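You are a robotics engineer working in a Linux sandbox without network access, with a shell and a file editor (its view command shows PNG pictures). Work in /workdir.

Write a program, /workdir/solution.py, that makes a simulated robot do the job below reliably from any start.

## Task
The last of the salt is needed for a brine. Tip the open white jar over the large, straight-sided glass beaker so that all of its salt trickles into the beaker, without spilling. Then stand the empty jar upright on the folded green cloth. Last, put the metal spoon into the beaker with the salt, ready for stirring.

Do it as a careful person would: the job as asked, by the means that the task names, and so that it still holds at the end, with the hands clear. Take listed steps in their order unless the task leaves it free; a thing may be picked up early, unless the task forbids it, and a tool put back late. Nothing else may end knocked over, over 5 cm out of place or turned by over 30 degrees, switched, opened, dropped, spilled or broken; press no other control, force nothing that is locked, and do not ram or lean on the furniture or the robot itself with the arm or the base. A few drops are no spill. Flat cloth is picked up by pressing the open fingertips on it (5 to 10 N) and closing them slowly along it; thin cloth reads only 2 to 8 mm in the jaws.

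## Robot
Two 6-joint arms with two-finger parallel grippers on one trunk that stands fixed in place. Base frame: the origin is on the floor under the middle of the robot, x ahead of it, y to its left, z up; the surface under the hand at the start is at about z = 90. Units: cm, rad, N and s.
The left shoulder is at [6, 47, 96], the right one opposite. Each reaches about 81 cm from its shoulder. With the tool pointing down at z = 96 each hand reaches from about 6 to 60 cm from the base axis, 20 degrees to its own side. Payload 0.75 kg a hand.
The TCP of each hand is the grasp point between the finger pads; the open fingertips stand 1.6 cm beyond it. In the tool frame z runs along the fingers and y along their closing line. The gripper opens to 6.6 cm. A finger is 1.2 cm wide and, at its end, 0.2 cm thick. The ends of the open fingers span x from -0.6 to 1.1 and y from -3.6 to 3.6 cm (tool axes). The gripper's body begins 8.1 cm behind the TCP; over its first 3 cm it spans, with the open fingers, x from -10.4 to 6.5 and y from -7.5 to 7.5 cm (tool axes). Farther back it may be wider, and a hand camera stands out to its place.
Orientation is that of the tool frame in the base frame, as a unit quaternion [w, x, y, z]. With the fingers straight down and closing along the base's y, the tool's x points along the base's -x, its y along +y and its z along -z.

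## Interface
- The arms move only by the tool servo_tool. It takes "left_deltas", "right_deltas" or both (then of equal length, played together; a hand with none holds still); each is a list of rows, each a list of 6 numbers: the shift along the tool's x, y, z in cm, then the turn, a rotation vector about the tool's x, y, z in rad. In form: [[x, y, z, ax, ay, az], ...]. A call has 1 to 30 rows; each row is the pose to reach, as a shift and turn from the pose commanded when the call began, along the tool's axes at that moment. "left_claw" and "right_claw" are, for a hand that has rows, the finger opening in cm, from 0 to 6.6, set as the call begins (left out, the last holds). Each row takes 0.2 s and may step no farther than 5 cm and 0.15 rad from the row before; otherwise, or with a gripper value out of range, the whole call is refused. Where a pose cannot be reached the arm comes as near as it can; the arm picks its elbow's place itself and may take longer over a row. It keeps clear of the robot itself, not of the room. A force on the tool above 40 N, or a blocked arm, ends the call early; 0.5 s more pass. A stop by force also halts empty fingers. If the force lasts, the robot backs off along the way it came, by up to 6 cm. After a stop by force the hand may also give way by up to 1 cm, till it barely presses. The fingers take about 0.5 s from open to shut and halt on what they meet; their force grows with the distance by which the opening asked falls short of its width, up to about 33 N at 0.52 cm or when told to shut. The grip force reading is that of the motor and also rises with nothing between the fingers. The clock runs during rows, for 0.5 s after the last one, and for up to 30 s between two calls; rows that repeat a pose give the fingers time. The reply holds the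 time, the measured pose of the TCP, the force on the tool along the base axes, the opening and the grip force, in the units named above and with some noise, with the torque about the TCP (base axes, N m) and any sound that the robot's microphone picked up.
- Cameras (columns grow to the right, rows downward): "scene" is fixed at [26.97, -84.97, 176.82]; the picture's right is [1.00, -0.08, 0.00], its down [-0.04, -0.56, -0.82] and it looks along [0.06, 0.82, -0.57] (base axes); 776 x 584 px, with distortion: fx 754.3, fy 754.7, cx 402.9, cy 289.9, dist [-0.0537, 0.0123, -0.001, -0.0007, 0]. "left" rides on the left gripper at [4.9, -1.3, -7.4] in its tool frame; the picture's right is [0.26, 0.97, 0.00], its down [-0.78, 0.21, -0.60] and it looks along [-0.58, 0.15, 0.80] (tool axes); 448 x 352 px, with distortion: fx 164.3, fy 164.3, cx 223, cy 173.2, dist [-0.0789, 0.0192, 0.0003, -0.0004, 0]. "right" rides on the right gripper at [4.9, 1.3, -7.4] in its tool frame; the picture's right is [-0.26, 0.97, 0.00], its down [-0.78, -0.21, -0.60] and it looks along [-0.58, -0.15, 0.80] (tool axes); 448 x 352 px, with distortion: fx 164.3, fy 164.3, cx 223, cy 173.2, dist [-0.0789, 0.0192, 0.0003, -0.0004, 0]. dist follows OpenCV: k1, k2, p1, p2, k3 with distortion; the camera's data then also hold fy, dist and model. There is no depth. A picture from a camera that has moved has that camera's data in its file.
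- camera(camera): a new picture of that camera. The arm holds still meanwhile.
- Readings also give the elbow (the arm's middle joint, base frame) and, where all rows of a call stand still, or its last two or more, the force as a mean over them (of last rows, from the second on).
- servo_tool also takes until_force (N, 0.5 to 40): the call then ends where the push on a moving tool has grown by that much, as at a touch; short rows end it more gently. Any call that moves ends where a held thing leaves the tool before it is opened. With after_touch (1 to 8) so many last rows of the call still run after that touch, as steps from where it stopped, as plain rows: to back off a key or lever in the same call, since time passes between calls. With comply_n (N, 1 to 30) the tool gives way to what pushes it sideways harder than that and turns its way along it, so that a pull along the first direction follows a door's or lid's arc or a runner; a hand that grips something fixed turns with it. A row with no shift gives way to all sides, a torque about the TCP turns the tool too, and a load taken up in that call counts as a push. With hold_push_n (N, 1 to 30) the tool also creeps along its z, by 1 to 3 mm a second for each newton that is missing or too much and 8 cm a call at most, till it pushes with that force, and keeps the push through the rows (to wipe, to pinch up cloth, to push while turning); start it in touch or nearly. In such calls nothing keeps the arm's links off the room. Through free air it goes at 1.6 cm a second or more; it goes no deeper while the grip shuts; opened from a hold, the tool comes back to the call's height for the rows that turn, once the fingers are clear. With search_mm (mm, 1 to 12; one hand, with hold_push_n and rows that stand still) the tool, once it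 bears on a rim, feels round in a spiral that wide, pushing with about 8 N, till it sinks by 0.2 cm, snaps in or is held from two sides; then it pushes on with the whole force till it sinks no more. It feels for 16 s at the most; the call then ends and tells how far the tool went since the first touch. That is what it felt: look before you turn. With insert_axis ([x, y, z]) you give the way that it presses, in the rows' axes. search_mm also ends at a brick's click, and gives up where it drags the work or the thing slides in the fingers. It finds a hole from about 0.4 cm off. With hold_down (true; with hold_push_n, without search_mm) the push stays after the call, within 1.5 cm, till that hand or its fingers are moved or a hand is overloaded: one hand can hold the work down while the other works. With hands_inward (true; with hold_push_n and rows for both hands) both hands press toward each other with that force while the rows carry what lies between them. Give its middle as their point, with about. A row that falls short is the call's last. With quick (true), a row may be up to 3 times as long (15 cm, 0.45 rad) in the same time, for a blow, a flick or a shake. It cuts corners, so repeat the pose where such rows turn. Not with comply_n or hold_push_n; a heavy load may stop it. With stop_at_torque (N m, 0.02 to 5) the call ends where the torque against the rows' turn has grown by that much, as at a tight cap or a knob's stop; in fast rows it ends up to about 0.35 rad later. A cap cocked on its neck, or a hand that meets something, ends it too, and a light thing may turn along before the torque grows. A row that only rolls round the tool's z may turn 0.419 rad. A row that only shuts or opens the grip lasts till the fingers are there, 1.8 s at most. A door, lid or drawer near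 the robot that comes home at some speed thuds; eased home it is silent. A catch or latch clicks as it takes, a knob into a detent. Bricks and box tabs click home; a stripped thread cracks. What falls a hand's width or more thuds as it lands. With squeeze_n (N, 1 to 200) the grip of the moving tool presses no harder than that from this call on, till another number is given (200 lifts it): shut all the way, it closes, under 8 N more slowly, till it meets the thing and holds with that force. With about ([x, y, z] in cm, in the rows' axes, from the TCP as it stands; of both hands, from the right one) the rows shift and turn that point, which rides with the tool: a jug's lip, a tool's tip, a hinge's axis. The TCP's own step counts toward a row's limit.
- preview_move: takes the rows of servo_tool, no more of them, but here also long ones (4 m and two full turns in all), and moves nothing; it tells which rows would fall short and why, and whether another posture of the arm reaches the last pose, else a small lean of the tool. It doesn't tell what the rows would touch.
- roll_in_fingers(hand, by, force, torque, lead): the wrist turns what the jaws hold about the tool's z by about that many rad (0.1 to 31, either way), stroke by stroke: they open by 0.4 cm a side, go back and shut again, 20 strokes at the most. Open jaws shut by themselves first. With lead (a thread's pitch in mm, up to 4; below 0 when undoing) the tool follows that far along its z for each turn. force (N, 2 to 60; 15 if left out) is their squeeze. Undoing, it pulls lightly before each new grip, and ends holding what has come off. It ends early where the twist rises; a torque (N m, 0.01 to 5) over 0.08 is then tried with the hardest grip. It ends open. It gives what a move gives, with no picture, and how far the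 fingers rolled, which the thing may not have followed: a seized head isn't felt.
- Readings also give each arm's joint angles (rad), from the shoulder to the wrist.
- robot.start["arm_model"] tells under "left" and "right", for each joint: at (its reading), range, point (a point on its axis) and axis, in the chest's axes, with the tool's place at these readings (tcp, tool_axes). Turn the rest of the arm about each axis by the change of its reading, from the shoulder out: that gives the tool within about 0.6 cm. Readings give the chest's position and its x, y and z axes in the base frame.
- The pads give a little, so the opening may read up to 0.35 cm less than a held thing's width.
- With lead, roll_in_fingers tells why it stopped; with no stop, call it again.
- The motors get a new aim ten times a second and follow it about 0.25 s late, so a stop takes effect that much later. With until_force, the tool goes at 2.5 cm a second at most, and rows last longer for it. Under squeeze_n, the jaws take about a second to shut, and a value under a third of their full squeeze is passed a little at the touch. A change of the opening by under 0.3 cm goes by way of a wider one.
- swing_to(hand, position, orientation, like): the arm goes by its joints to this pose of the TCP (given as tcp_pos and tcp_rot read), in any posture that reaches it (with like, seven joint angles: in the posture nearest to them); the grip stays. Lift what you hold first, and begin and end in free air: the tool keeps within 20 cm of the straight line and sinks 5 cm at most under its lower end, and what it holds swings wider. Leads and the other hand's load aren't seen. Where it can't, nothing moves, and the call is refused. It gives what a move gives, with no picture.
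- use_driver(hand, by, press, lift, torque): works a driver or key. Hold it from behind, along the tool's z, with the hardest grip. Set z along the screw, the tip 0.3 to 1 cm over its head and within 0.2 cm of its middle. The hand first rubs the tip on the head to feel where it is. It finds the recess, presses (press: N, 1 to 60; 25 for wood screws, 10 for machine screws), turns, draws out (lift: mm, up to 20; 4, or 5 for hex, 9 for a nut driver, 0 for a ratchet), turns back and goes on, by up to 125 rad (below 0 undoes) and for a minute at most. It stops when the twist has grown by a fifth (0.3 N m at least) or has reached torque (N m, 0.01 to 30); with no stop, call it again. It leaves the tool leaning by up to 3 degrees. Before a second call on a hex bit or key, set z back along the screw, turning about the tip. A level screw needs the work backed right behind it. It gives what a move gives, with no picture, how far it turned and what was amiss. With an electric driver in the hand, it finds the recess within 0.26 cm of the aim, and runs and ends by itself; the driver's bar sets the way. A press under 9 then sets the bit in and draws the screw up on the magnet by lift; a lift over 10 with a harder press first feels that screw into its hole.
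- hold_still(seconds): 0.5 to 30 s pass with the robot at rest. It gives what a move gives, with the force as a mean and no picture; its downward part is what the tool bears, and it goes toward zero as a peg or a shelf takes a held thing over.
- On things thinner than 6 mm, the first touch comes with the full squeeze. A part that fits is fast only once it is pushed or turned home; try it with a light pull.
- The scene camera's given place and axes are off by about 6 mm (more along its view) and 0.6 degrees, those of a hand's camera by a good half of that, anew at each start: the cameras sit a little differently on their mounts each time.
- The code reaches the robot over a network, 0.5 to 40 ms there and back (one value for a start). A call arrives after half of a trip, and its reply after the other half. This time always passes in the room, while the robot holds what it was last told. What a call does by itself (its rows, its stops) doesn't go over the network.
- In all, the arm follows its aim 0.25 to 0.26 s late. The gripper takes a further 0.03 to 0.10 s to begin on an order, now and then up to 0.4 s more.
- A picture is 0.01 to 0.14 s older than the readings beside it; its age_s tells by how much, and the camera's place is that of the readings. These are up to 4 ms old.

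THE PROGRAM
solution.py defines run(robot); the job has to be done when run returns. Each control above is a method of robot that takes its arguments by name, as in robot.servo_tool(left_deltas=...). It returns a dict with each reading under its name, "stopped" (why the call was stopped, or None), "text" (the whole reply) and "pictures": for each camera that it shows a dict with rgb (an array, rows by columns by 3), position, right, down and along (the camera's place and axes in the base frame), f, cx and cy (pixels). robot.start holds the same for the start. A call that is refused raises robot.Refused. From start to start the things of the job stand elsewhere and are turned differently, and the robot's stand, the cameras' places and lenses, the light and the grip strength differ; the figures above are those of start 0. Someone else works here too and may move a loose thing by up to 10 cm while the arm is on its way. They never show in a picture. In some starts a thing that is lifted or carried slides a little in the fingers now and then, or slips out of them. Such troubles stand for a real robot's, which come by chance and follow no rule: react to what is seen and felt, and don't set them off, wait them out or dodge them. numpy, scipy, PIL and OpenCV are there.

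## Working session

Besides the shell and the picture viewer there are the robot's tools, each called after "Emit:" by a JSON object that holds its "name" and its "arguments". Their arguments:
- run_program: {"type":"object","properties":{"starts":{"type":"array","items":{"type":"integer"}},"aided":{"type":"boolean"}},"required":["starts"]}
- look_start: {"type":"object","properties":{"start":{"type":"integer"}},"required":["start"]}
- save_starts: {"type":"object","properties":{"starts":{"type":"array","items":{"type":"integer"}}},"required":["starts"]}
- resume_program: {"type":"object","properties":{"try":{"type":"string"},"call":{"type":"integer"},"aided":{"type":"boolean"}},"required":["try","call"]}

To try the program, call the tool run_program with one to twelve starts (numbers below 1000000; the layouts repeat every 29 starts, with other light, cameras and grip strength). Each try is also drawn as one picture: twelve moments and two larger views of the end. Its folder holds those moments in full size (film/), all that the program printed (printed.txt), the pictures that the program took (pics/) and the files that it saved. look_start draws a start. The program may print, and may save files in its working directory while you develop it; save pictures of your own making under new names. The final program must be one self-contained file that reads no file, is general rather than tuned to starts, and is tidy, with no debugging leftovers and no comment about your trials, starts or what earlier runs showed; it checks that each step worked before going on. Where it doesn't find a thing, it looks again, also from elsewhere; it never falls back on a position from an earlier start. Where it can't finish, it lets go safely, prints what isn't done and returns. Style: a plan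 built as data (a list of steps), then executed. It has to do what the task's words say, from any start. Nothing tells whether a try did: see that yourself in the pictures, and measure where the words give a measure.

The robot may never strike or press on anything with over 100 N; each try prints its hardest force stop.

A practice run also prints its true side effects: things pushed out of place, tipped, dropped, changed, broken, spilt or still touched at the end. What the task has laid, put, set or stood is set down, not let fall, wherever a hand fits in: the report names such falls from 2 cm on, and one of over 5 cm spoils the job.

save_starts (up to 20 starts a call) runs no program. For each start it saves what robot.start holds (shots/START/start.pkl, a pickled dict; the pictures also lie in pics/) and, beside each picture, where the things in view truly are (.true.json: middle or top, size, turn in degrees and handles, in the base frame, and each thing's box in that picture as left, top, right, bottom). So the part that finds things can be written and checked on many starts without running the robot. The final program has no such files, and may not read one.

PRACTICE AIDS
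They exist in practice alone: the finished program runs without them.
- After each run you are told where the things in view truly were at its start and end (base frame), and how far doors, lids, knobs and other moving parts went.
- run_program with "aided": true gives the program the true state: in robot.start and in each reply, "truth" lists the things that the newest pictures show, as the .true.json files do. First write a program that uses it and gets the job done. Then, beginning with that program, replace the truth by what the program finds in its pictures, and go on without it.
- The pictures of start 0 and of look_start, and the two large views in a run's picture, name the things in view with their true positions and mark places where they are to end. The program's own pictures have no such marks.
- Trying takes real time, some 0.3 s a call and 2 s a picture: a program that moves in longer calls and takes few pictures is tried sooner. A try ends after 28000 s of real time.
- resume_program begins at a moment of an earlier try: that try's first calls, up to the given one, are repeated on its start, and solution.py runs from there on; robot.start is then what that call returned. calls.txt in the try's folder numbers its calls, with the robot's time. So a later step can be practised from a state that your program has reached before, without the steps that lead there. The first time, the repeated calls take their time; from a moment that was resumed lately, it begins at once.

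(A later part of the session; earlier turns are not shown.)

```bash
cd /workdir; cat runs/009_start*/printed.txt; grep '!!\|speckle\|leaning' runs/009_start2/out.txt;  sed -n '/> stand_jar/,$p' runs/009_start0/out.txt | cut -c1-200
```

```text
Traceback (most recent call last):
  File "solution.py", line 1676, in run
    try: _run(R)
         ~~~~^^^
  File "solution.py", line 1620, in run
    if not job.carry_out(step):
           ~~~~~~~~~~~~~^^^^^^
  File "solution.py", line 1563, in carry_out
    action(self)
    ~~~~~~^^^^^^
  File "solution.py", line 1636, in g
    t=time.process_time(); r=f(self,*a,**k)
                             ~^^^^^^^^^^^^^
  File "solution.py", line 1482, in take_spoon
    arm, (place, frame), above, dipping = self.plan_spoon_grip()
                                          ~~~~~~~~~~~~~~~~~~~~^^
  File "solution.py", line 1636, in g
    t=time.process_time(); r=f(self,*a,**k)
                             ~^^^^^^^^^^^^^
  File "solution.py", line 1636, in g
    t=time.process_time(); r=f(self,*a,**k)
                             ~^^^^^^^^^^^^^
  File "solution.py", line 1469, in plan_spoon_grip
    *poses, balls = self.dips((-places[k] @ frames[k], frames[k].T))
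                    ~~~~~~~~~^^^^^^^^^^^^^^^^^^^^^^^^^^^^^^^^^^^^^^^
  File "solution.py", line 1453, in dips
    origins, frames, cost = spoon_dips(self.beaker.origin)
                            ~~~~~~~~~~^^^^^^^^^^^^^^^^^^^^
  File "solution.py", line 1197, in spoon_dips
    deepest = rim + (0.5 + gap - BEAKER_HEIGHT) * UP + 4.6 * level(frames[..., 0])
                    ~~~~~~~~~~~~~~~~~~~~~~~~~~~~^~~~
ValueError: operands could not be broadcast together with shapes (720,) (3,) 
Traceback (most recent call last):
  File "solution.py", line 1676, in run
    try: _run(R)
         ~~~~^^^
  File "solution.py", line 1620, in run
    if not job.carry_out(step):
           ~~~~~~~~~~~~~^^^^^^
  File "solution.py", line 1563, in carry_out
    action(self)
    ~~~~~~^^^^^^
  File "solution.py", line 1636, in g
    t=time.process_time(); r=f(self,*a,**k)
                             ~^^^^^^^^^^^^^
  File "solution.py", line 1482, in take_spoon
    arm, (place, frame), above, dipping = self.plan_spoon_grip()
                                          ~~~~~~~~~~~~~~~~~~~~^^
  File "solution.py", line 1636, in g
    t=time.process_time(); r=f(self,*a,**k)
                             ~^^^^^^^^^^^^^
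  File "solution.py", line 1636, in g
    t=time.process_time(); r=f(self,*a,**k)
                             ~^^^^^^^^^^^^^
  File "solution.py", line 1469, in plan_spoon_grip
    *poses, balls = self.dips((-places[k] @ frames[k], frames[k].T))
                    ~~~~~~~~~^^^^^^^^^^^^^^^^^^^^^^^^^^^^^^^^^^^^^^^
  File "solution.py", line 1453, in dips
    origins, frames, cost = spoon_dips(self.beaker.origin)
                            ~~~~~~~~~~^^^^^^^^^^^^^^^^^^^^
  File "solution.py", line 1197, in spoon_dips
    deepest = rim + (0.5 + gap - BEAKER_HEIGHT) * UP + 4.6 * level(frames[..., 0])
                    ~~~~~~~~~~~~~~~~~~~~~~~~~~~~^~~~
ValueError: operands could not be broadcast together with shapes (720,) (3,) 
   speckle scene 9.16
   speckle scene 9.16
   speckle left 1.02
> stand_jar
> set_jar_down  
   l 95.6 [ 33.9  44.5 103.9] err [-0.06  0.03  0.75] q [-0.87 -0.31  2.56  1.44  1.45 -2.31]
     rival beaker [ 52.6   7.2 101.3] False 0.26 s0.50/0.5 r0.48/0.9
     rival beaker [53.1  9.1 99.8] False 0.25 s0.51/0.5 r0.45/1.0
     rival beaker [ 45.9  11.3 101.3] False -0.12 s0.19/0.3 r0.17/0.9
     rival beaker [ 59.4   2.2 101.1] False -0.13 s0.21/0.3 r0.17/1.0
 look #59 slr 0.7s | J [0.2 0.4 0. ] l0.97 held [-0.31 -0.06  0.6 ] [-0.98 -0.01 -0.19] w6.08 | B22 [0.2 0.3 0. ] s0.51 r0.46 | C [ 0.  -0.9]
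   l 98.3 [ 34.1  44.5 101.7] err [0.12 0.02 0.37] q [-0.86 -0.24  2.59  1.45  1.43 -2.39]
   l 99.9 [ 34.   44.4 101.5] err [ 0.04 -0.12  0.16] q [-0.86 -0.22  2.59  1.44  1.44 -2.38]
   l 102.0 [ 34.1  44.3 100.2] err [ 0.12 -0.17  0.52] q [-0.86 -0.18  2.61  1.46  1.43 -2.45]
   jaws 6.6 6.62 0.0
> lose_hold jar
> back_off
   l 105.4 [ 31.8  42.3 100.9] err [-0.   -0.09  0.34] q [-1.02 -0.2   2.6   1.35  1.53 -2.46]
   l 107.4 [ 28.4  39.5 104.1] err [0.07 0.07 0.38] q [-1.22 -0.27  2.51  1.21  1.71 -2.39]
> jar_is_on_cloth
> find jar
     rival jar [ 34.7  44.7 100.2] True 1.28 s0.99/0.8 l1.23/0.7 r0.41/1.0
     rival beaker [ 52.8   7.7 100.9] True 0.29 s0.49/0.5 r0.51/1.0
     rival beaker [ 59.6   2.4 101.4] False -0.14 s0.20/0.4 r0.18/1.0
     rival beaker [ 45.5  11.4 100.7] False -0.09 r0.16/0.9
 look #68 slr 0.7s | J24 [ 0.2  0.4 -0.1] s0.99 l1.23 | B22 [0.3 0.4 0. ] s0.50 r0.51 | C [ 0.  -0.9]
> jar_is_empty
> watch left   
!! the left arm finds no clear route
   l 114.6 [ 35.4  44.8 109.5] err [0.04 0.21 0.2 ] q [-0.08 -0.18  1.65  0.01  1.71 -0.  ]
 look #70 l 0.2s | J24 [ 0.2  0.3 -0.1] l0.96 | B22 [0.3 0.3 0. ]  | C [ 0.  -0.9]
   speckle left 1.26
> spoon_is_in_beaker
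> take_spoon
> find spoon
     rival beaker [ 52.7   7.3 101.2] True 0.31 s0.49/0.5 r0.53/1.0
     rival beaker [ 52.9   8.2 100.6] True 0.31 s0.51/0.5 r0.52/1.0
     rival beaker [ 59.7   2.9 101.2] False -0.14 s0.19/0.4 r0.19/1.0
     rival spoon [32.5 -2.3 89.9] False 0.41 s0.71/1.0
     rival spoon [34.3 55.3 89.7] False 0.28 l0.68/0.7
     rival spoon [32.4 -2.2 89.9] False 0.17 s0.47/1.0
     rival spoon [34.6 55.8 88.6] False 0.23 l0.60/0.8
 look #73 slr 6.0s | J24 [ 0.2  0.3 -0.1] s0.99 l0.96 | B22 [0.3 0.4 0. ] s0.50 r0.53 | C [ 0.1 -0.3]
> watch right    
   r 123.2 [ 33.3 -19.  112.8] err [ 0.02 -0.04  0.18] q [ 0.8  -0.11  1.52 -0.    1.38  0.  ]
     rival beaker [ 52.7   7.3 101.3] False 0.27 s0.51/0.5 r0.48/0.9
     rival beaker [ 50.1   8.  101.1] False -0.03 s0.35/0.5 r0.21/0.6
     rival beaker [ 53.    8.7 100.1] False 0.27 s0.52/0.5 r0.47/0.9
     rival spoon [32.4 -2.4 89.8] True 0.54 s0.71/0.7 r0.54/1.0
     rival spoon [32.5 -2.6 90.5] True 0.38 s0.50/0.9 r0.51/1.0
     rival spoon [30.5 -3.1 90. ] False 0.18 s0.33/0.9 r0.45/1.0
     rival spoon [30.  -3.1 89.9] False 0.14 s0.31/1.0 r0.43/1.0
 look #77 slr 6.3s | J24 [ 0.2  0.3 -0.1] s0.99 l0.96 | B22 [0.2 0.4 0. ] s0.51 r0.48 | S26 [0.2 0.1 0. ] s0.71 r0.54 | C [0.1 0.1]
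> plan_spoon_grip
cpu 25.13275296
```

```bash
cd /workdir; ls; cat b.sh; wc -l src/*; cat src/1_geometry.py
```

```text
b.sh
crop.py
dev
pics
runs
shots
solution.py
src
start0
tab.py
#!/bin/bash
cd /workdir; if [ "$1" = final ]; then cat src/*.py > solution.py; else cat src/*.py dev/rec.py > solution.py; fi; python3 -c "import solution"; rm -rf __pycache__
  180 src/1_geometry.py
  268 src/2_motion.py
  296 src/3_vision.py
  113 src/4_calibration.py
  243 src/5_things.py
  100 src/6_plans.py
  424 src/7_job.py
 1624 total
"""Pour the jar's salt into the glass beaker, stand the jar on the cloth, put the spoon in the beaker.

Things are found by fitting their outlines to the pictures. The same pictures calibrate the arms'
joints and the cameras, and every move is checked against a model of the arms and the bench.
Lengths are in cm and angles in rad, in the base frame unless said otherwise.
"""
import contextlib
import itertools
from collections import namedtuple
from functools import cached_property, partial

import cv2
import numpy as np
from scipy.ndimage import map_coordinates, maximum_filter
from scipy.spatial.transform import Rotation

UP = np.array([0.0, 0.0, 1.0])
DEG = np.pi / 180
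BENCH = 90.0
WORK_AREA = ((22.0, 80.0), (-40.0, 60.0))

JAR_HEIGHT, JAR_RADIUS, NECK_RADIUS, MOUTH_RADIUS = 8.3, 4.0, 3.1, 2.8
BEAKER_HEIGHT, BEAKER_RADIUS, RIM_RADIUS = 11.1, 4.0, 4.2
LID_HEIGHT, LID_RADIUS = 1.5, 3.4
CLOTH_HEIGHT, CLOTH_HALF = 2.0, 8.0
SPOON_HALF = 7.0

OPEN = 6.6
FINGERTIP = np.array([0.35, 0.0, 1.64])
SHOULDER = {"left": np.array([6.0, 47.0, 96.0]), "right": np.array([6.0, -47.0, 96.0])}
JOINT_SIGN = {"left": np.array([-1.0, 1, 1, -1, 1, -1]), "right": np.ones(6)}
UPPER_ARM, UPPER_LEAN, FOREARM, HAND = 30.585, 0.19595, 30.0, 19.97
TOOL_IN_WRIST = np.array([[0.0, 0, 1], [0, 1, 0], [-1, 0, 0]])


class Trouble(Exception):
    """A step did not work out; the message says what was seen or felt."""


class NoRoute(Trouble):
    """An arm can't get to a posture from where it is."""


# ---------------------------------------------------------------- geometry

def unit(v):
    v = np.asarray(v, float)
    return v / (length(v)[..., None] + 1e-12)


def length(v):
    return np.sqrt(dot(v, v))


def dot(a, b):
    return np.einsum("...i,...i->...", a, b)


def level(v):
    return np.asarray(v) * [1, 1, 0]


def heading(yaw):
    return np.stack([np.cos(yaw), np.sin(yaw), np.zeros(np.shape(yaw))], -1)


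def bearing(v):
    return np.arctan2(v[..., 1], v[..., 0])


def at_height(xy, z):
    xy = np.asarray(xy, float)[..., :2]
    return np.concatenate([xy, np.full(xy.shape[:-1] + (1,), z)], -1)


def grid(*ranges):
    """Every combination of the given values, one in each row."""
    return np.stack(np.meshgrid(*ranges, indexing="ij"), -1).reshape(-1, len(ranges)).astype(float)


def turn(axis, angle):
    """Rotation matrices about the x (0), y (1) or z (2) axis."""
    i, j = (axis + 1) % 3, (axis + 2) % 3
    m = np.zeros(np.shape(angle) + (3, 3))
    m[..., axis, axis] = 1
    m[..., i, i] = m[..., j, j] = np.cos(angle)
    m[..., j, i] = np.sin(angle)
    m[..., i, j] = -np.sin(angle)
    return m


def rotation(vector):
    return Rotation.from_rotvec(vector).as_matrix()


def rotation_vector(matrix):
    return Rotation.from_matrix(matrix).as_rotvec()


def transposed(m):
    return np.swapaxes(m, -1, -2)


def pointing(yaw, pitch, roll=0.0):
    """Tool axes for fingers that point along yaw, pitch below the level; unrolled, the camera is under."""
    return turn(2, yaw) @ turn(1, pitch) @ turn(0, roll) @ TOOL_IN_WRIST


# ---------------------------------------------------------------- the arm's shape

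def links(side, q):
    """Elbow, wrist, TCP and tool axes at the six joint angles q."""
    waist = turn(2, q[..., 0])
    elbow = SHOULDER[side] + UPPER_ARM * (waist @ turn(1, q[..., 1] + UPPER_LEAN))[..., 2]
    forearm = waist @ turn(1, q[..., 1] + q[..., 2] - np.pi / 2)
    wrist = elbow + FOREARM * forearm[..., 0]
    axes = forearm @ turn(0, q[..., 3]) @ turn(1, q[..., 4]) @ turn(0, q[..., 5]) @ TOOL_IN_WRIST
    return elbow, wrist, wrist + HAND * axes[..., 2], axes


def forward(side, q):
    return links(side, q)[2:]


def inverse(side, tcp, axes, bend):
    """Joint angles for a tool pose, the wrist bent down (+1) or up (-1); NaN where out of reach."""
    wrist = tcp - HAND * axes[..., 2] - SHOULDER[side]
    span = length(wrist)
    with np.errstate(invalid="ignore"):
        lift = np.arccos((UPPER_ARM ** 2 + span ** 2 - FOREARM ** 2) / (2 * UPPER_ARM * span))
        fold = np.arccos((span ** 2 - UPPER_ARM ** 2 - FOREARM ** 2) / (2 * UPPER_ARM * FOREARM))
    waist = bearing(wrist)
    shoulder = np.arccos(wrist[..., 2] / span) - lift - UPPER_LEAN
    elbow = fold + UPPER_LEAN
    m = transposed(turn(2, waist) @ turn(1, shoulder + elbow - np.pi / 2)) @ axes @ TOOL_IN_WRIST.T
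    return np.stack([waist, shoulder, elbow,
                     np.arctan2(bend * m[..., 1, 0], -bend * m[..., 2, 0]),
                     bend * np.arccos(np.clip(m[..., 0, 0], -1, 1)),
                     np.arctan2(bend * m[..., 0, 1], bend * m[..., 0, 2])], -1)


def finger(points, width, sign):
    """Points of one finger in the tool frame, from their places relative to the jaw's half opening."""
    points = np.array(points, float)
    points[..., 1] = sign * (points[..., 1] + width / 2)
    return points


BLADE_TIP = [(0.85, 0, 1.64), (-0.14, 0, 1.64), (0.85, 0.3, 1.64), (-0.14, 0.3, 1.64)]
BLADE_ROOT = [(2.1, 0.7, -5.6), (-2.8, 0.7, -5.6), (2.3, 3.3, -5.6), (-2.8, 3.3, -5.6)]
KNUCKLE = grid([-2.3, 3.1], [0.7, 3.9], [-4.4, -8.1])
GRIPPER_BALLS = np.vstack([
    grid([-1.5, 1.5], np.linspace(-5.8, 5.8, 5), [-10.1], [2.3]),
    grid([0], [0], [-14, -17, -20], [3.6]),
    [(-5, 0, -13, 1.8), (-8.2, 0, -11.3, 3.1), (5.2, 1.3, -8.6, 1.5), (5.2, -1.3, -8.6, 1.5)]])
UPPER_BALLS = np.array([(12, 3.5), (17, 3.5), (22, 3.5), (26, 3.5), (30, 4.0)])
FOREARM_BALLS = np.array([(0, 5.5), (4.5, 5.5), (9, 3.8), (13.5, 3), (18, 3.5), (22, 4.5), (26, 4.5)])


def hand_balls(width):
    """Balls (x, y, z, radius) in the tool frame that stand for the gripper."""
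    blade = as_balls(np.linspace(BLADE_TIP, BLADE_ROOT, 8))
    one = np.vstack([blade, [(1.3, 2.2, -6.3, 1.9), (-1, 2.2, -6.6, 1.9)]])
    return np.vstack([finger(one, width, 1), finger(one, width, -1), GRIPPER_BALLS])


def as_balls(points, radius=0.0):
    points = np.reshape(points, (-1, 3))
    return np.c_[points, np.full(len(points), radius)]


def body_balls(side, q, tool_balls):
    """Middles and radii of the balls of a whole arm, for each row of joint angles."""
    elbow, wrist, tcp, axes = links(side, q)
    beam = (turn(2, q[..., 0]) @ turn(1, q[..., 1]))[..., None, :, 2]
    upper = SHOULDER[side] + UPPER_BALLS[:, :1] * beam
    lower = elbow[..., None, :] + FOREARM_BALLS[:, :1] * unit(wrist - elbow)[..., None, :]
    tool = tcp[..., None, :] + tool_balls[:, :3] @ transposed(axes)
    radii = np.r_[UPPER_BALLS[:, 1], FOREARM_BALLS[:, 1], tool_balls[:, 3]]
    return np.concatenate([upper, lower, tool], -2), radii
```

```bash
cd /workdir; cat src/2_motion.py
```

```text
# ---------------------------------------------------------------- moving an arm

JOINT_LOW = np.array([-2.9, -1.75, 0.3, -2.97, -1.77, -2.97])
JOINT_HIGH = np.array([2.9, 1.17, 2.9, 2.97, 2.13, 2.97])
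STRAIGHT_WRIST = 0.13
SAG = np.array([0, 17, 9, 0, 4, 0]) / 1000
FRICTION = np.array([3, 17, 9, 3, 6, 3]) / 1000
JOINT_LEVER = np.array([50, 50, 40, 15, 20, 8])
AMPLE_ROOM, LEAST_ROOM = 3.0, 0.6


def box(low, high):
    """An obstacle, given as the function that tells how far points are from it."""
    middle, half = np.add(low, high) / 2, np.subtract(high, low) / 2

    def distance(points):
        out = np.abs(points - middle) - half
        return length(np.maximum(out, 0)) + np.minimum(out.max(-1), 0)
    return distance


def tube(top, inner, outer):
    """An upright round obstacle that reaches down from the middle of its top."""
    def distance(points):
        off = np.hypot(points[..., 0] - top[0], points[..., 1] - top[1])
        aside, above = np.maximum(off - outer, inner - off), points[..., 2] - top[2]
        return np.hypot(np.maximum(aside, 0), np.maximum(above, 0)) + np.minimum(np.maximum(aside, above), 0)
    return distance


def rod(start, end, radius):
    def distance(points):
        share = np.clip(dot(points - start, end - start) / dot(end - start, end - start), 0, 1)
        return length(points - start - share[..., None] * (end - start)) - radius
    return distance


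def ground(height):
    return lambda points: points[..., 2] - height


def crowding(room):
    """What it costs to pass obstacles with so little room."""
    return np.where(room < LEAST_ROOM, np.inf, 2 * np.clip(AMPLE_ROOM - room, 0, AMPLE_ROOM) ** 2)


class Arm:
    """One arm. Its poses are true ones: the joint readings plus the offsets that the pictures reveal."""

    def __init__(self, link, side):
        self.link, self.side = link, side
        self.offsets, self.sag = np.zeros(6), SAG.copy()
        self.aim = None
        self.load = np.zeros((0, 4))

    @property
    def reading(self):
        return np.delete(self.link.reply[self.side + "_joint angles"], 2) * JOINT_SIGN[self.side]

    @property
    def q(self):
        return self.reading + self.offsets

    @property
    def pose(self):
        return forward(self.side, self.q)

    @property
    def width(self):
        return self.link.reply[self.side + "_width"]

    @property
    def balls(self):
        return np.vstack([hand_balls(self.width), self.load])

    def as_obstacles(self, q=None):
        elbow, wrist, tcp, axes = links(self.side, self.q if q is None else q)
        palm = tcp - 10.5 * axes[:, 2]
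        return [rod(elbow, wrist, 6), rod(wrist, tcp, 6), rod(palm, palm - 3 * axes[:, 0], 10)]

    # ---- planning

    def allows(self, q):
        return np.all((q - self.offsets > JOINT_LOW) & (q - self.offsets < JOINT_HIGH), -1)

    def room(self, q, obstacles, balls=None):
        """The least distance between the arm and the obstacles, for each row of joint angles."""
        balls = self.balls if balls is None else balls
        rows, least = q.reshape(-1, 6), []
        for part in np.array_split(rows, len(rows) // 500 + 1):
            middles, radii = body_balls(self.side, part, balls)
            least.append(np.min([(distance(middles) - radii).min(-1) for distance in obstacles], 0))
        return np.concatenate(least).reshape(q.shape[:-1])

    def ways(self, tcp, axes):
        """For candidate runs of poses: which ones the arm can follow, by what joint paths, at what cost."""
        q = np.concatenate([inverse(self.side, tcp, axes, bend) for bend in (1, -1)])
        bent = np.minimum(np.abs(q[..., 4]), np.sign(q[..., 4]) * (q[..., 4] - self.offsets[4])).min(1)
        smooth = np.all(np.abs(np.diff(q, axis=1)) < 1.2, (1, 2))
        able = np.flatnonzero(self.allows(q).all(1) & smooth & (bent > STRAIGHT_WRIST + 0.05))
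        spare = np.minimum(q[able] - self.offsets - JOINT_LOW, JOINT_HIGH - q[able] + self.offsets)
        cost = 15 * np.maximum(0.4 - bent[able], 0) + 20 * np.maximum(0.3 - spare.min(1), 0).sum(-1)
        return able % len(tcp), q[able], cost

    def rate(self, tcp, axes, cost, obstacles, balls=None):
        """The ways that pass the obstacles, the best one first."""
        index, q, strain = self.ways(tcp, axes)
        total = (cost[index] + strain + crowding(self.room(q, obstacles, balls).min(1))
                 + 0.02 * length((q[:, 0] - self.q) * JOINT_LEVER))
        order = np.argsort(total)[:np.isfinite(total).sum()]
        return index[order], q[order], total[order]

    def joint_path(self, tcp, axes):
        """Joint angles for a run of poses, with the wrist bent as it is now."""
        path = inverse(self.side, tcp, axes, np.sign(self.q[4]))
        if not np.all(np.abs(np.diff(path, axis=0)) < 1.3):
            raise Trouble(f"the {self.side} arm can't follow that path")
        return path

    def stops_near(self, q):
        """Postures above, behind and beside q for a route to pass through."""
        tcp, axes = forward(self.side, q)
        up, back, swing = grid([0, 4, 9, 16, 24], [0, 6, 13, 22], [0, -0.2, 0.2]).T
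        moved = tcp + up[:, None] * UP - back[:, None] * heading(q[0])
        stops = inverse(self.side, moved, axes, np.sign(q[4]))
        stops[:, 0] += swing
        return np.vstack([q, stops[1:][self.allows(stops[1:])]])

    def route(self, goal, obstacles, upright=None):
        """The shortest clear joint path found; upright is a tool direction that has to keep pointing up."""
        ends = np.array([self.q, goal])
        end_room = self.room(ends, obstacles)

        def clear(a, b, steps):
            q = np.linspace(a, b, steps, axis=-2)
            away = length((q[..., None, :] - ends) * JOINT_LEVER)
            need = np.minimum((end_room - 0.2 + 0.08 * away).min(-1), AMPLE_ROOM)
            good = self.room(q, obstacles) > need
            if upright is not None:
                good &= (forward(self.side, q)[1] @ upright)[..., 2] > np.cos(35 * DEG)
            return good.all(-1)

        if clear(ends[0], ends[1], 60):
            return ends[1:]
        first, last = (stops[clear(stops[0], stops, 12)] for stops in map(self.stops_near, ends))
        routes = np.array([(ends[0], a, b, goal) for a in first for b in last]).reshape(-1, 4, 6)
        routes = routes[np.argsort(length(np.diff(routes, axis=1) * JOINT_LEVER).sum(1))]
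        for batch in np.array_split(routes, len(routes) // 40 + 1):
            for route in batch[clear(batch[:, 1], batch[:, 2], 9)]:
                if clear(route[1], route[2], 60):
                    return route[1:]
        raise NoRoute(f"the {self.side} arm finds no clear route")

    # ---- moving

    def strides(self, path, pace, turn_pace):
        """How many rows each step of a joint path needs."""
        tcp, axes = forward(self.side, path)
        turned = length(rotation_vector(transposed(axes[:-1]) @ axes[1:]))
        return np.max([length(np.diff(tcp, axis=0)) / pace, turned / turn_pace,
                       np.abs(np.diff(path, axis=0)).max(1) / (1.5 * turn_pace)], 0) + 1e-9

    def follow(self, path, pace=3.0, turn_pace=0.11):
        """Go along a joint path, with the aim led ahead by what sag and friction take away."""
        corners = np.vstack([self.q, path])
        fine = resample(corners, np.arange(len(corners)), np.linspace(0, len(corners) - 1, 20 * len(corners)))
        clock = np.r_[0, np.cumsum(self.strides(fine, pace, turn_pace))]
        rows = np.arange(int(clock[-1]) + 3)
        speed = np.minimum(np.minimum(rows, rows[::-1]) + 1, 3)
        path = resample(fine, clock, np.r_[0, np.cumsum(speed)] / speed.sum() * clock[-1])
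        lead = itertools.accumulate(np.diff(path, axis=0), initial=np.zeros(6),
                                    func=lambda led, step: np.clip(led + 12 * step, -FRICTION, FRICTION))
        rest = path - self.offsets - self.sag
        aims = rest + np.array(list(lead))
        self.play(np.vstack([aims[1:], aims[-1], rest[-1]]))

    def travel(self, goal, obstacles, upright=None):
        self.follow(self.route(goal, obstacles, upright), pace=2.2 if len(self.load) else 3.2)

    def begin(self, tcp, axes, cost, near, on_the_way, upright=None, balls=None):
        """Travel to the start of the best run of poses that passes the near obstacles; returns its number."""
        index, ways, _ = self.rate(tcp, axes, cost, near, balls)
        for number, way in zip(index[:5], ways):
            with contextlib.suppress(NoRoute):
                self.travel(way[0], on_the_way, upright)
                return number
        raise NoRoute(f"the {self.side} arm has no clear way there")

    def glide(self, tcp, axes=None, pace=1.0):
        """Move the tool along a straight line."""
        here, now = self.pose
        share = np.linspace(0, 1, 9)[:, None]
        change = np.zeros(3) if axes is None else rotation_vector(now.T @ axes)
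        path = self.joint_path(here + share * (tcp - here), now @ rotation(share * change))
        self.follow(path[1:], pace, 0.07)
        return path[-1]

    def settle(self, goal, tolerance):
        """Take out what the soft joints have left of a move through free air."""
        for _ in range(3):
            if length(forward(self.side, goal)[0] - self.pose[0]) < tolerance:
                return
            self.sag = np.clip(self.sag + 0.6 * (self.q - goal), SAG - 0.025, SAG + 0.025)
            self.follow(goal)

    def play(self, aims):
        """Send joint aims as rows of tool poses. Rows can't pass a straight wrist, so a swing does that."""
        if self.aim is None:
            self.swing(self.reading - self.sag)
        for bend, run in itertools.groupby(aims, wrist_bend):
            if bend:
                run = np.array(list(run))
                if bend != wrist_bend(self.aim):
                    self.swing(run[0])
                run = np.vstack([self.aim, run])
                parts = np.ceil(self.strides(run, 4.5, 0.14)).astype(int)
                rows = np.vstack([np.linspace(a, b, n + 1)[1:] for a, b, n in zip(run, run[1:], parts)])
                for chunk in np.array_split(rows, (len(rows) + 29) // 30):
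                    self.send(chunk)

    def send(self, aims):
        (origin, frame), (tcp, axes) = forward(self.side, self.aim), forward(self.side, aims)
        rows = np.c_[(tcp - origin) @ frame, rotation_vector(frame.T @ axes)]
        self.arrive(aims[-1], self.link.call("servo_tool", **{self.side + "_deltas": rows.tolist()}))

    def swing(self, aim):
        tcp, axes = forward(self.side, aim)
        self.arrive(aim, self.link.call("swing_to", hand=self.side, position=tcp.tolist(),
                                        orientation=np.roll(Rotation.from_matrix(axes).as_quat(), 1).tolist(),
                                        like=np.insert(aim * JOINT_SIGN[self.side], 2, 0).tolist()))

    def arrive(self, aim, reply):
        self.aim = aim
        if reply["stopped"] or "out of reach" in reply["text"] or np.abs(self.reading - aim).max() > 0.25:
            self.aim = None
            raise Trouble(f"the {self.side} arm did not get there: {reply['stopped'] or 'it fell short'}")

    def set_jaws(self, width):
        reply = self.link.call("servo_tool", **{self.side + "_deltas": [[0.0] * 6] * 4, self.side + "_claw": width})
        if reply["stopped"]:
            self.aim = None


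def wrist_bend(q):
    return np.sign(q[4]) * (abs(q[4]) > STRAIGHT_WRIST)


def resample(path, clock, times):
    return np.stack([np.interp(times, clock, column) for column in path.T], 1)


class Link:
    """The line to the robot; it keeps the newest readings."""

    def __init__(self, robot):
        self.robot, self.reply = robot, robot.start

    def call(self, control, **arguments):
        try:
            self.reply = getattr(self.robot, control)(**arguments)
        except self.robot.Refused as refusal:
            raise Trouble(f"{control} was refused: {refusal}") from refusal
        return self.reply

    def picture(self, camera):
        return self.robot.camera(camera=camera)["pictures"][camera]
```

```bash
cd /workdir; cat src/6_plans.py
```

```text
# ---------------------------------------------------------------- tool poses for each part of the job

CAMERA, SIGHT = np.array([4.9, 0, -7.4]), unit([-0.25, 0, 1])
GRIP_PITCH, GRIP_DEPTH, GRIP_DROP = 9 * DEG, 0.7, 0.7
APPROACH = [(7.5, 2.5), (3.0, 0.0), (0.0, 0.0)]
TILTS = np.arange(20, 171, 10) * DEG
LIP_SETBACK = 1.5
SPOON_OPENING = 3.6


def apply(axes, vectors):
    return np.einsum("...ij,...j->...i", axes, vectors)


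def tool_for(origin, frame, in_tool):
    """The tool pose that gives a held thing this pose."""
    axes = frame @ in_tool[1].T
    return origin - axes @ in_tool[0], axes


def viewpoints(target, yaw, pitch, far, blockers):
    """Tool poses from which the hand's camera sees the target, and what each costs."""
    choice = grid(np.arange(-90, 91, 15) * DEG, np.arange(-20, 41, 10) * DEG, [-5, 0, 6, 13])
    axes = pointing(yaw + choice[:, 0], pitch + choice[:, 1])
    eyes = target - (far + choice[:, 2:]) * (axes @ SIGHT)
    line = np.linspace(target, eyes, 9, axis=1)[:, 2:]
    gap = np.min([(distance(line) / length(line - target)).min(1) for distance in blockers], 0)
    cost = length(choice * [8, 12, 0.35]) + 60 * np.clip(0.15 - gap, 0, 0.3)
    return (eyes - axes @ CAMERA)[:, None], axes[:, None], cost


def neck_grip(top, yaw, back=0.0, rise=0.0):
    """The tool pose with the fingertips on either side of the jar's neck, or so far back and above."""
    axes = pointing(yaw, GRIP_PITCH)
    return top + (rise - GRIP_DROP) * UP + (GRIP_DEPTH - back) * heading(yaw) - axes @ FINGERTIP, axes


def facing_frame(axis):
    """The frame of a held jar, in the tool's axes, whose x points the way of the fingers."""
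    side = unit(np.cross(axis, UP))
    return np.stack([np.cross(side, axis), side, axis], 1)


def standing(spot, in_tool, yaw, back=0.0, rise=0.0):
    """The tool pose that has the held jar upright on a spot, or so far back and above."""
    return tool_for(spot + (JAR_HEIGHT + rise) * UP - back * heading(yaw), turn(2, yaw),
                    (in_tool[0], facing_frame(in_tool[1][:, 2])))


def from_all_sides(arm, place, pose, stages):
    """Headings for a hand at a place, and the runs of poses and costs that go with them."""
    aside = np.arange(-120, 121, 7.5) * DEG
    yaws = bearing(place - SHOULDER[arm.side]) + aside
    tcp, axes = (np.stack(part, 1) for part in zip(*(pose(yaws, *stage) for stage in stages)))
    return yaws, (tcp, axes, 2 * np.abs(aside))


def pouring(arm, in_tool, way, lead, short):
    """Tool poses for TILTS, about a beaker whose rim's middle is the origin, as low as there is room.

    The jar rolls to the given side; lead turns its lowest lip ahead of the lower finger, and short
    keeps the stream that much to the arm's side of the middle.
    """
    frames = (turn(1, np.arcsin(np.sin(TILTS) * np.sin(lead)))
              @ turn(0, way * np.arctan2(np.sin(TILTS) * np.cos(lead), np.cos(TILTS))))
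    axis = frames[..., 2]
    top = -LIP_SETBACK * unit(level(axis)) - [short, 0, 0] - MOUTH_RADIUS * unit(axis * axis[:, 2:] - UP)
    tcp, axes = tool_for(top, frames, (in_tool[0], facing_frame(in_tool[1][:, 2])))
    heights, balls = np.arange(1.5, 14, 0.25), arm.balls
    middles = tcp[:, None] + balls[:, :3] @ transposed(axes) + heights[:, None, None, None] * UP
    beaker, floor = tube(np.zeros(3), BEAKER_RADIUS - 0.8, RIM_RADIUS + 0.8), ground(LID_HEIGHT - BEAKER_HEIGHT)
    tight = (np.minimum(beaker(middles), floor(middles)) - balls[:, 3]).min(-1) < 1.3
    return tcp + np.where(tight, heights[:, None], heights[0]).max(0)[:, None] * UP, axes


def turned_about(origin, yaw, tcp, axes):
    spin = turn(2, yaw)[..., None, :, :]
    return origin + apply(spin, tcp), spin @ axes


def handle_grips():
    """Tool poses on the lying spoon's handle, in the spoon's frame, and what each costs."""
    along, lean, skew, flip = grid([-5.2, -4.4, -3.6, -2.8, -2], np.arange(-30, 51, 10) * DEG,
                                   np.arange(-20, 21, 10) * DEG, [0, np.pi]).T
    axes = turn(0, skew) @ pointing(0.0, np.pi / 2 - lean, flip)
    tips = np.stack([along, 0 * along, 0.5 * np.abs(np.sin(lean)) + 0.7 * np.abs(np.sin(skew))], 1)
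    return tips - axes @ FINGERTIP, axes, np.abs(along + 4.4) + 12 * (lean - 0.3) ** 2 + 90 * skew ** 2


def spoon_dips(rim):
    """Runs of spoon poses from over the beaker down into it, bowl first, and what each costs."""
    yaw, lean, skew, gap = grid(np.arange(0, 360, 15) * DEG, np.arange(-24, 25, 12) * DEG,
                                np.array([-14, 0, 14]) * DEG, [0.3, 1.2]).T
    frames = turn(2, yaw) @ turn(0, skew) @ turn(1, np.pi / 2 + lean)
    deepest = rim + (0.5 + gap - BEAKER_HEIGHT) * UP + 4.6 * level(frames[..., 0])
    tips = np.linspace(rim + 2.5 * UP, deepest, 5, axis=1)
    cost = 3 * gap + 40 * np.maximum(np.hypot(lean, 1.4 * skew) - 0.3, 0)
    return tips - (frames @ SPOON_BOWL[-1])[:, None], np.repeat(frames[:, None], 5, 1), cost
```

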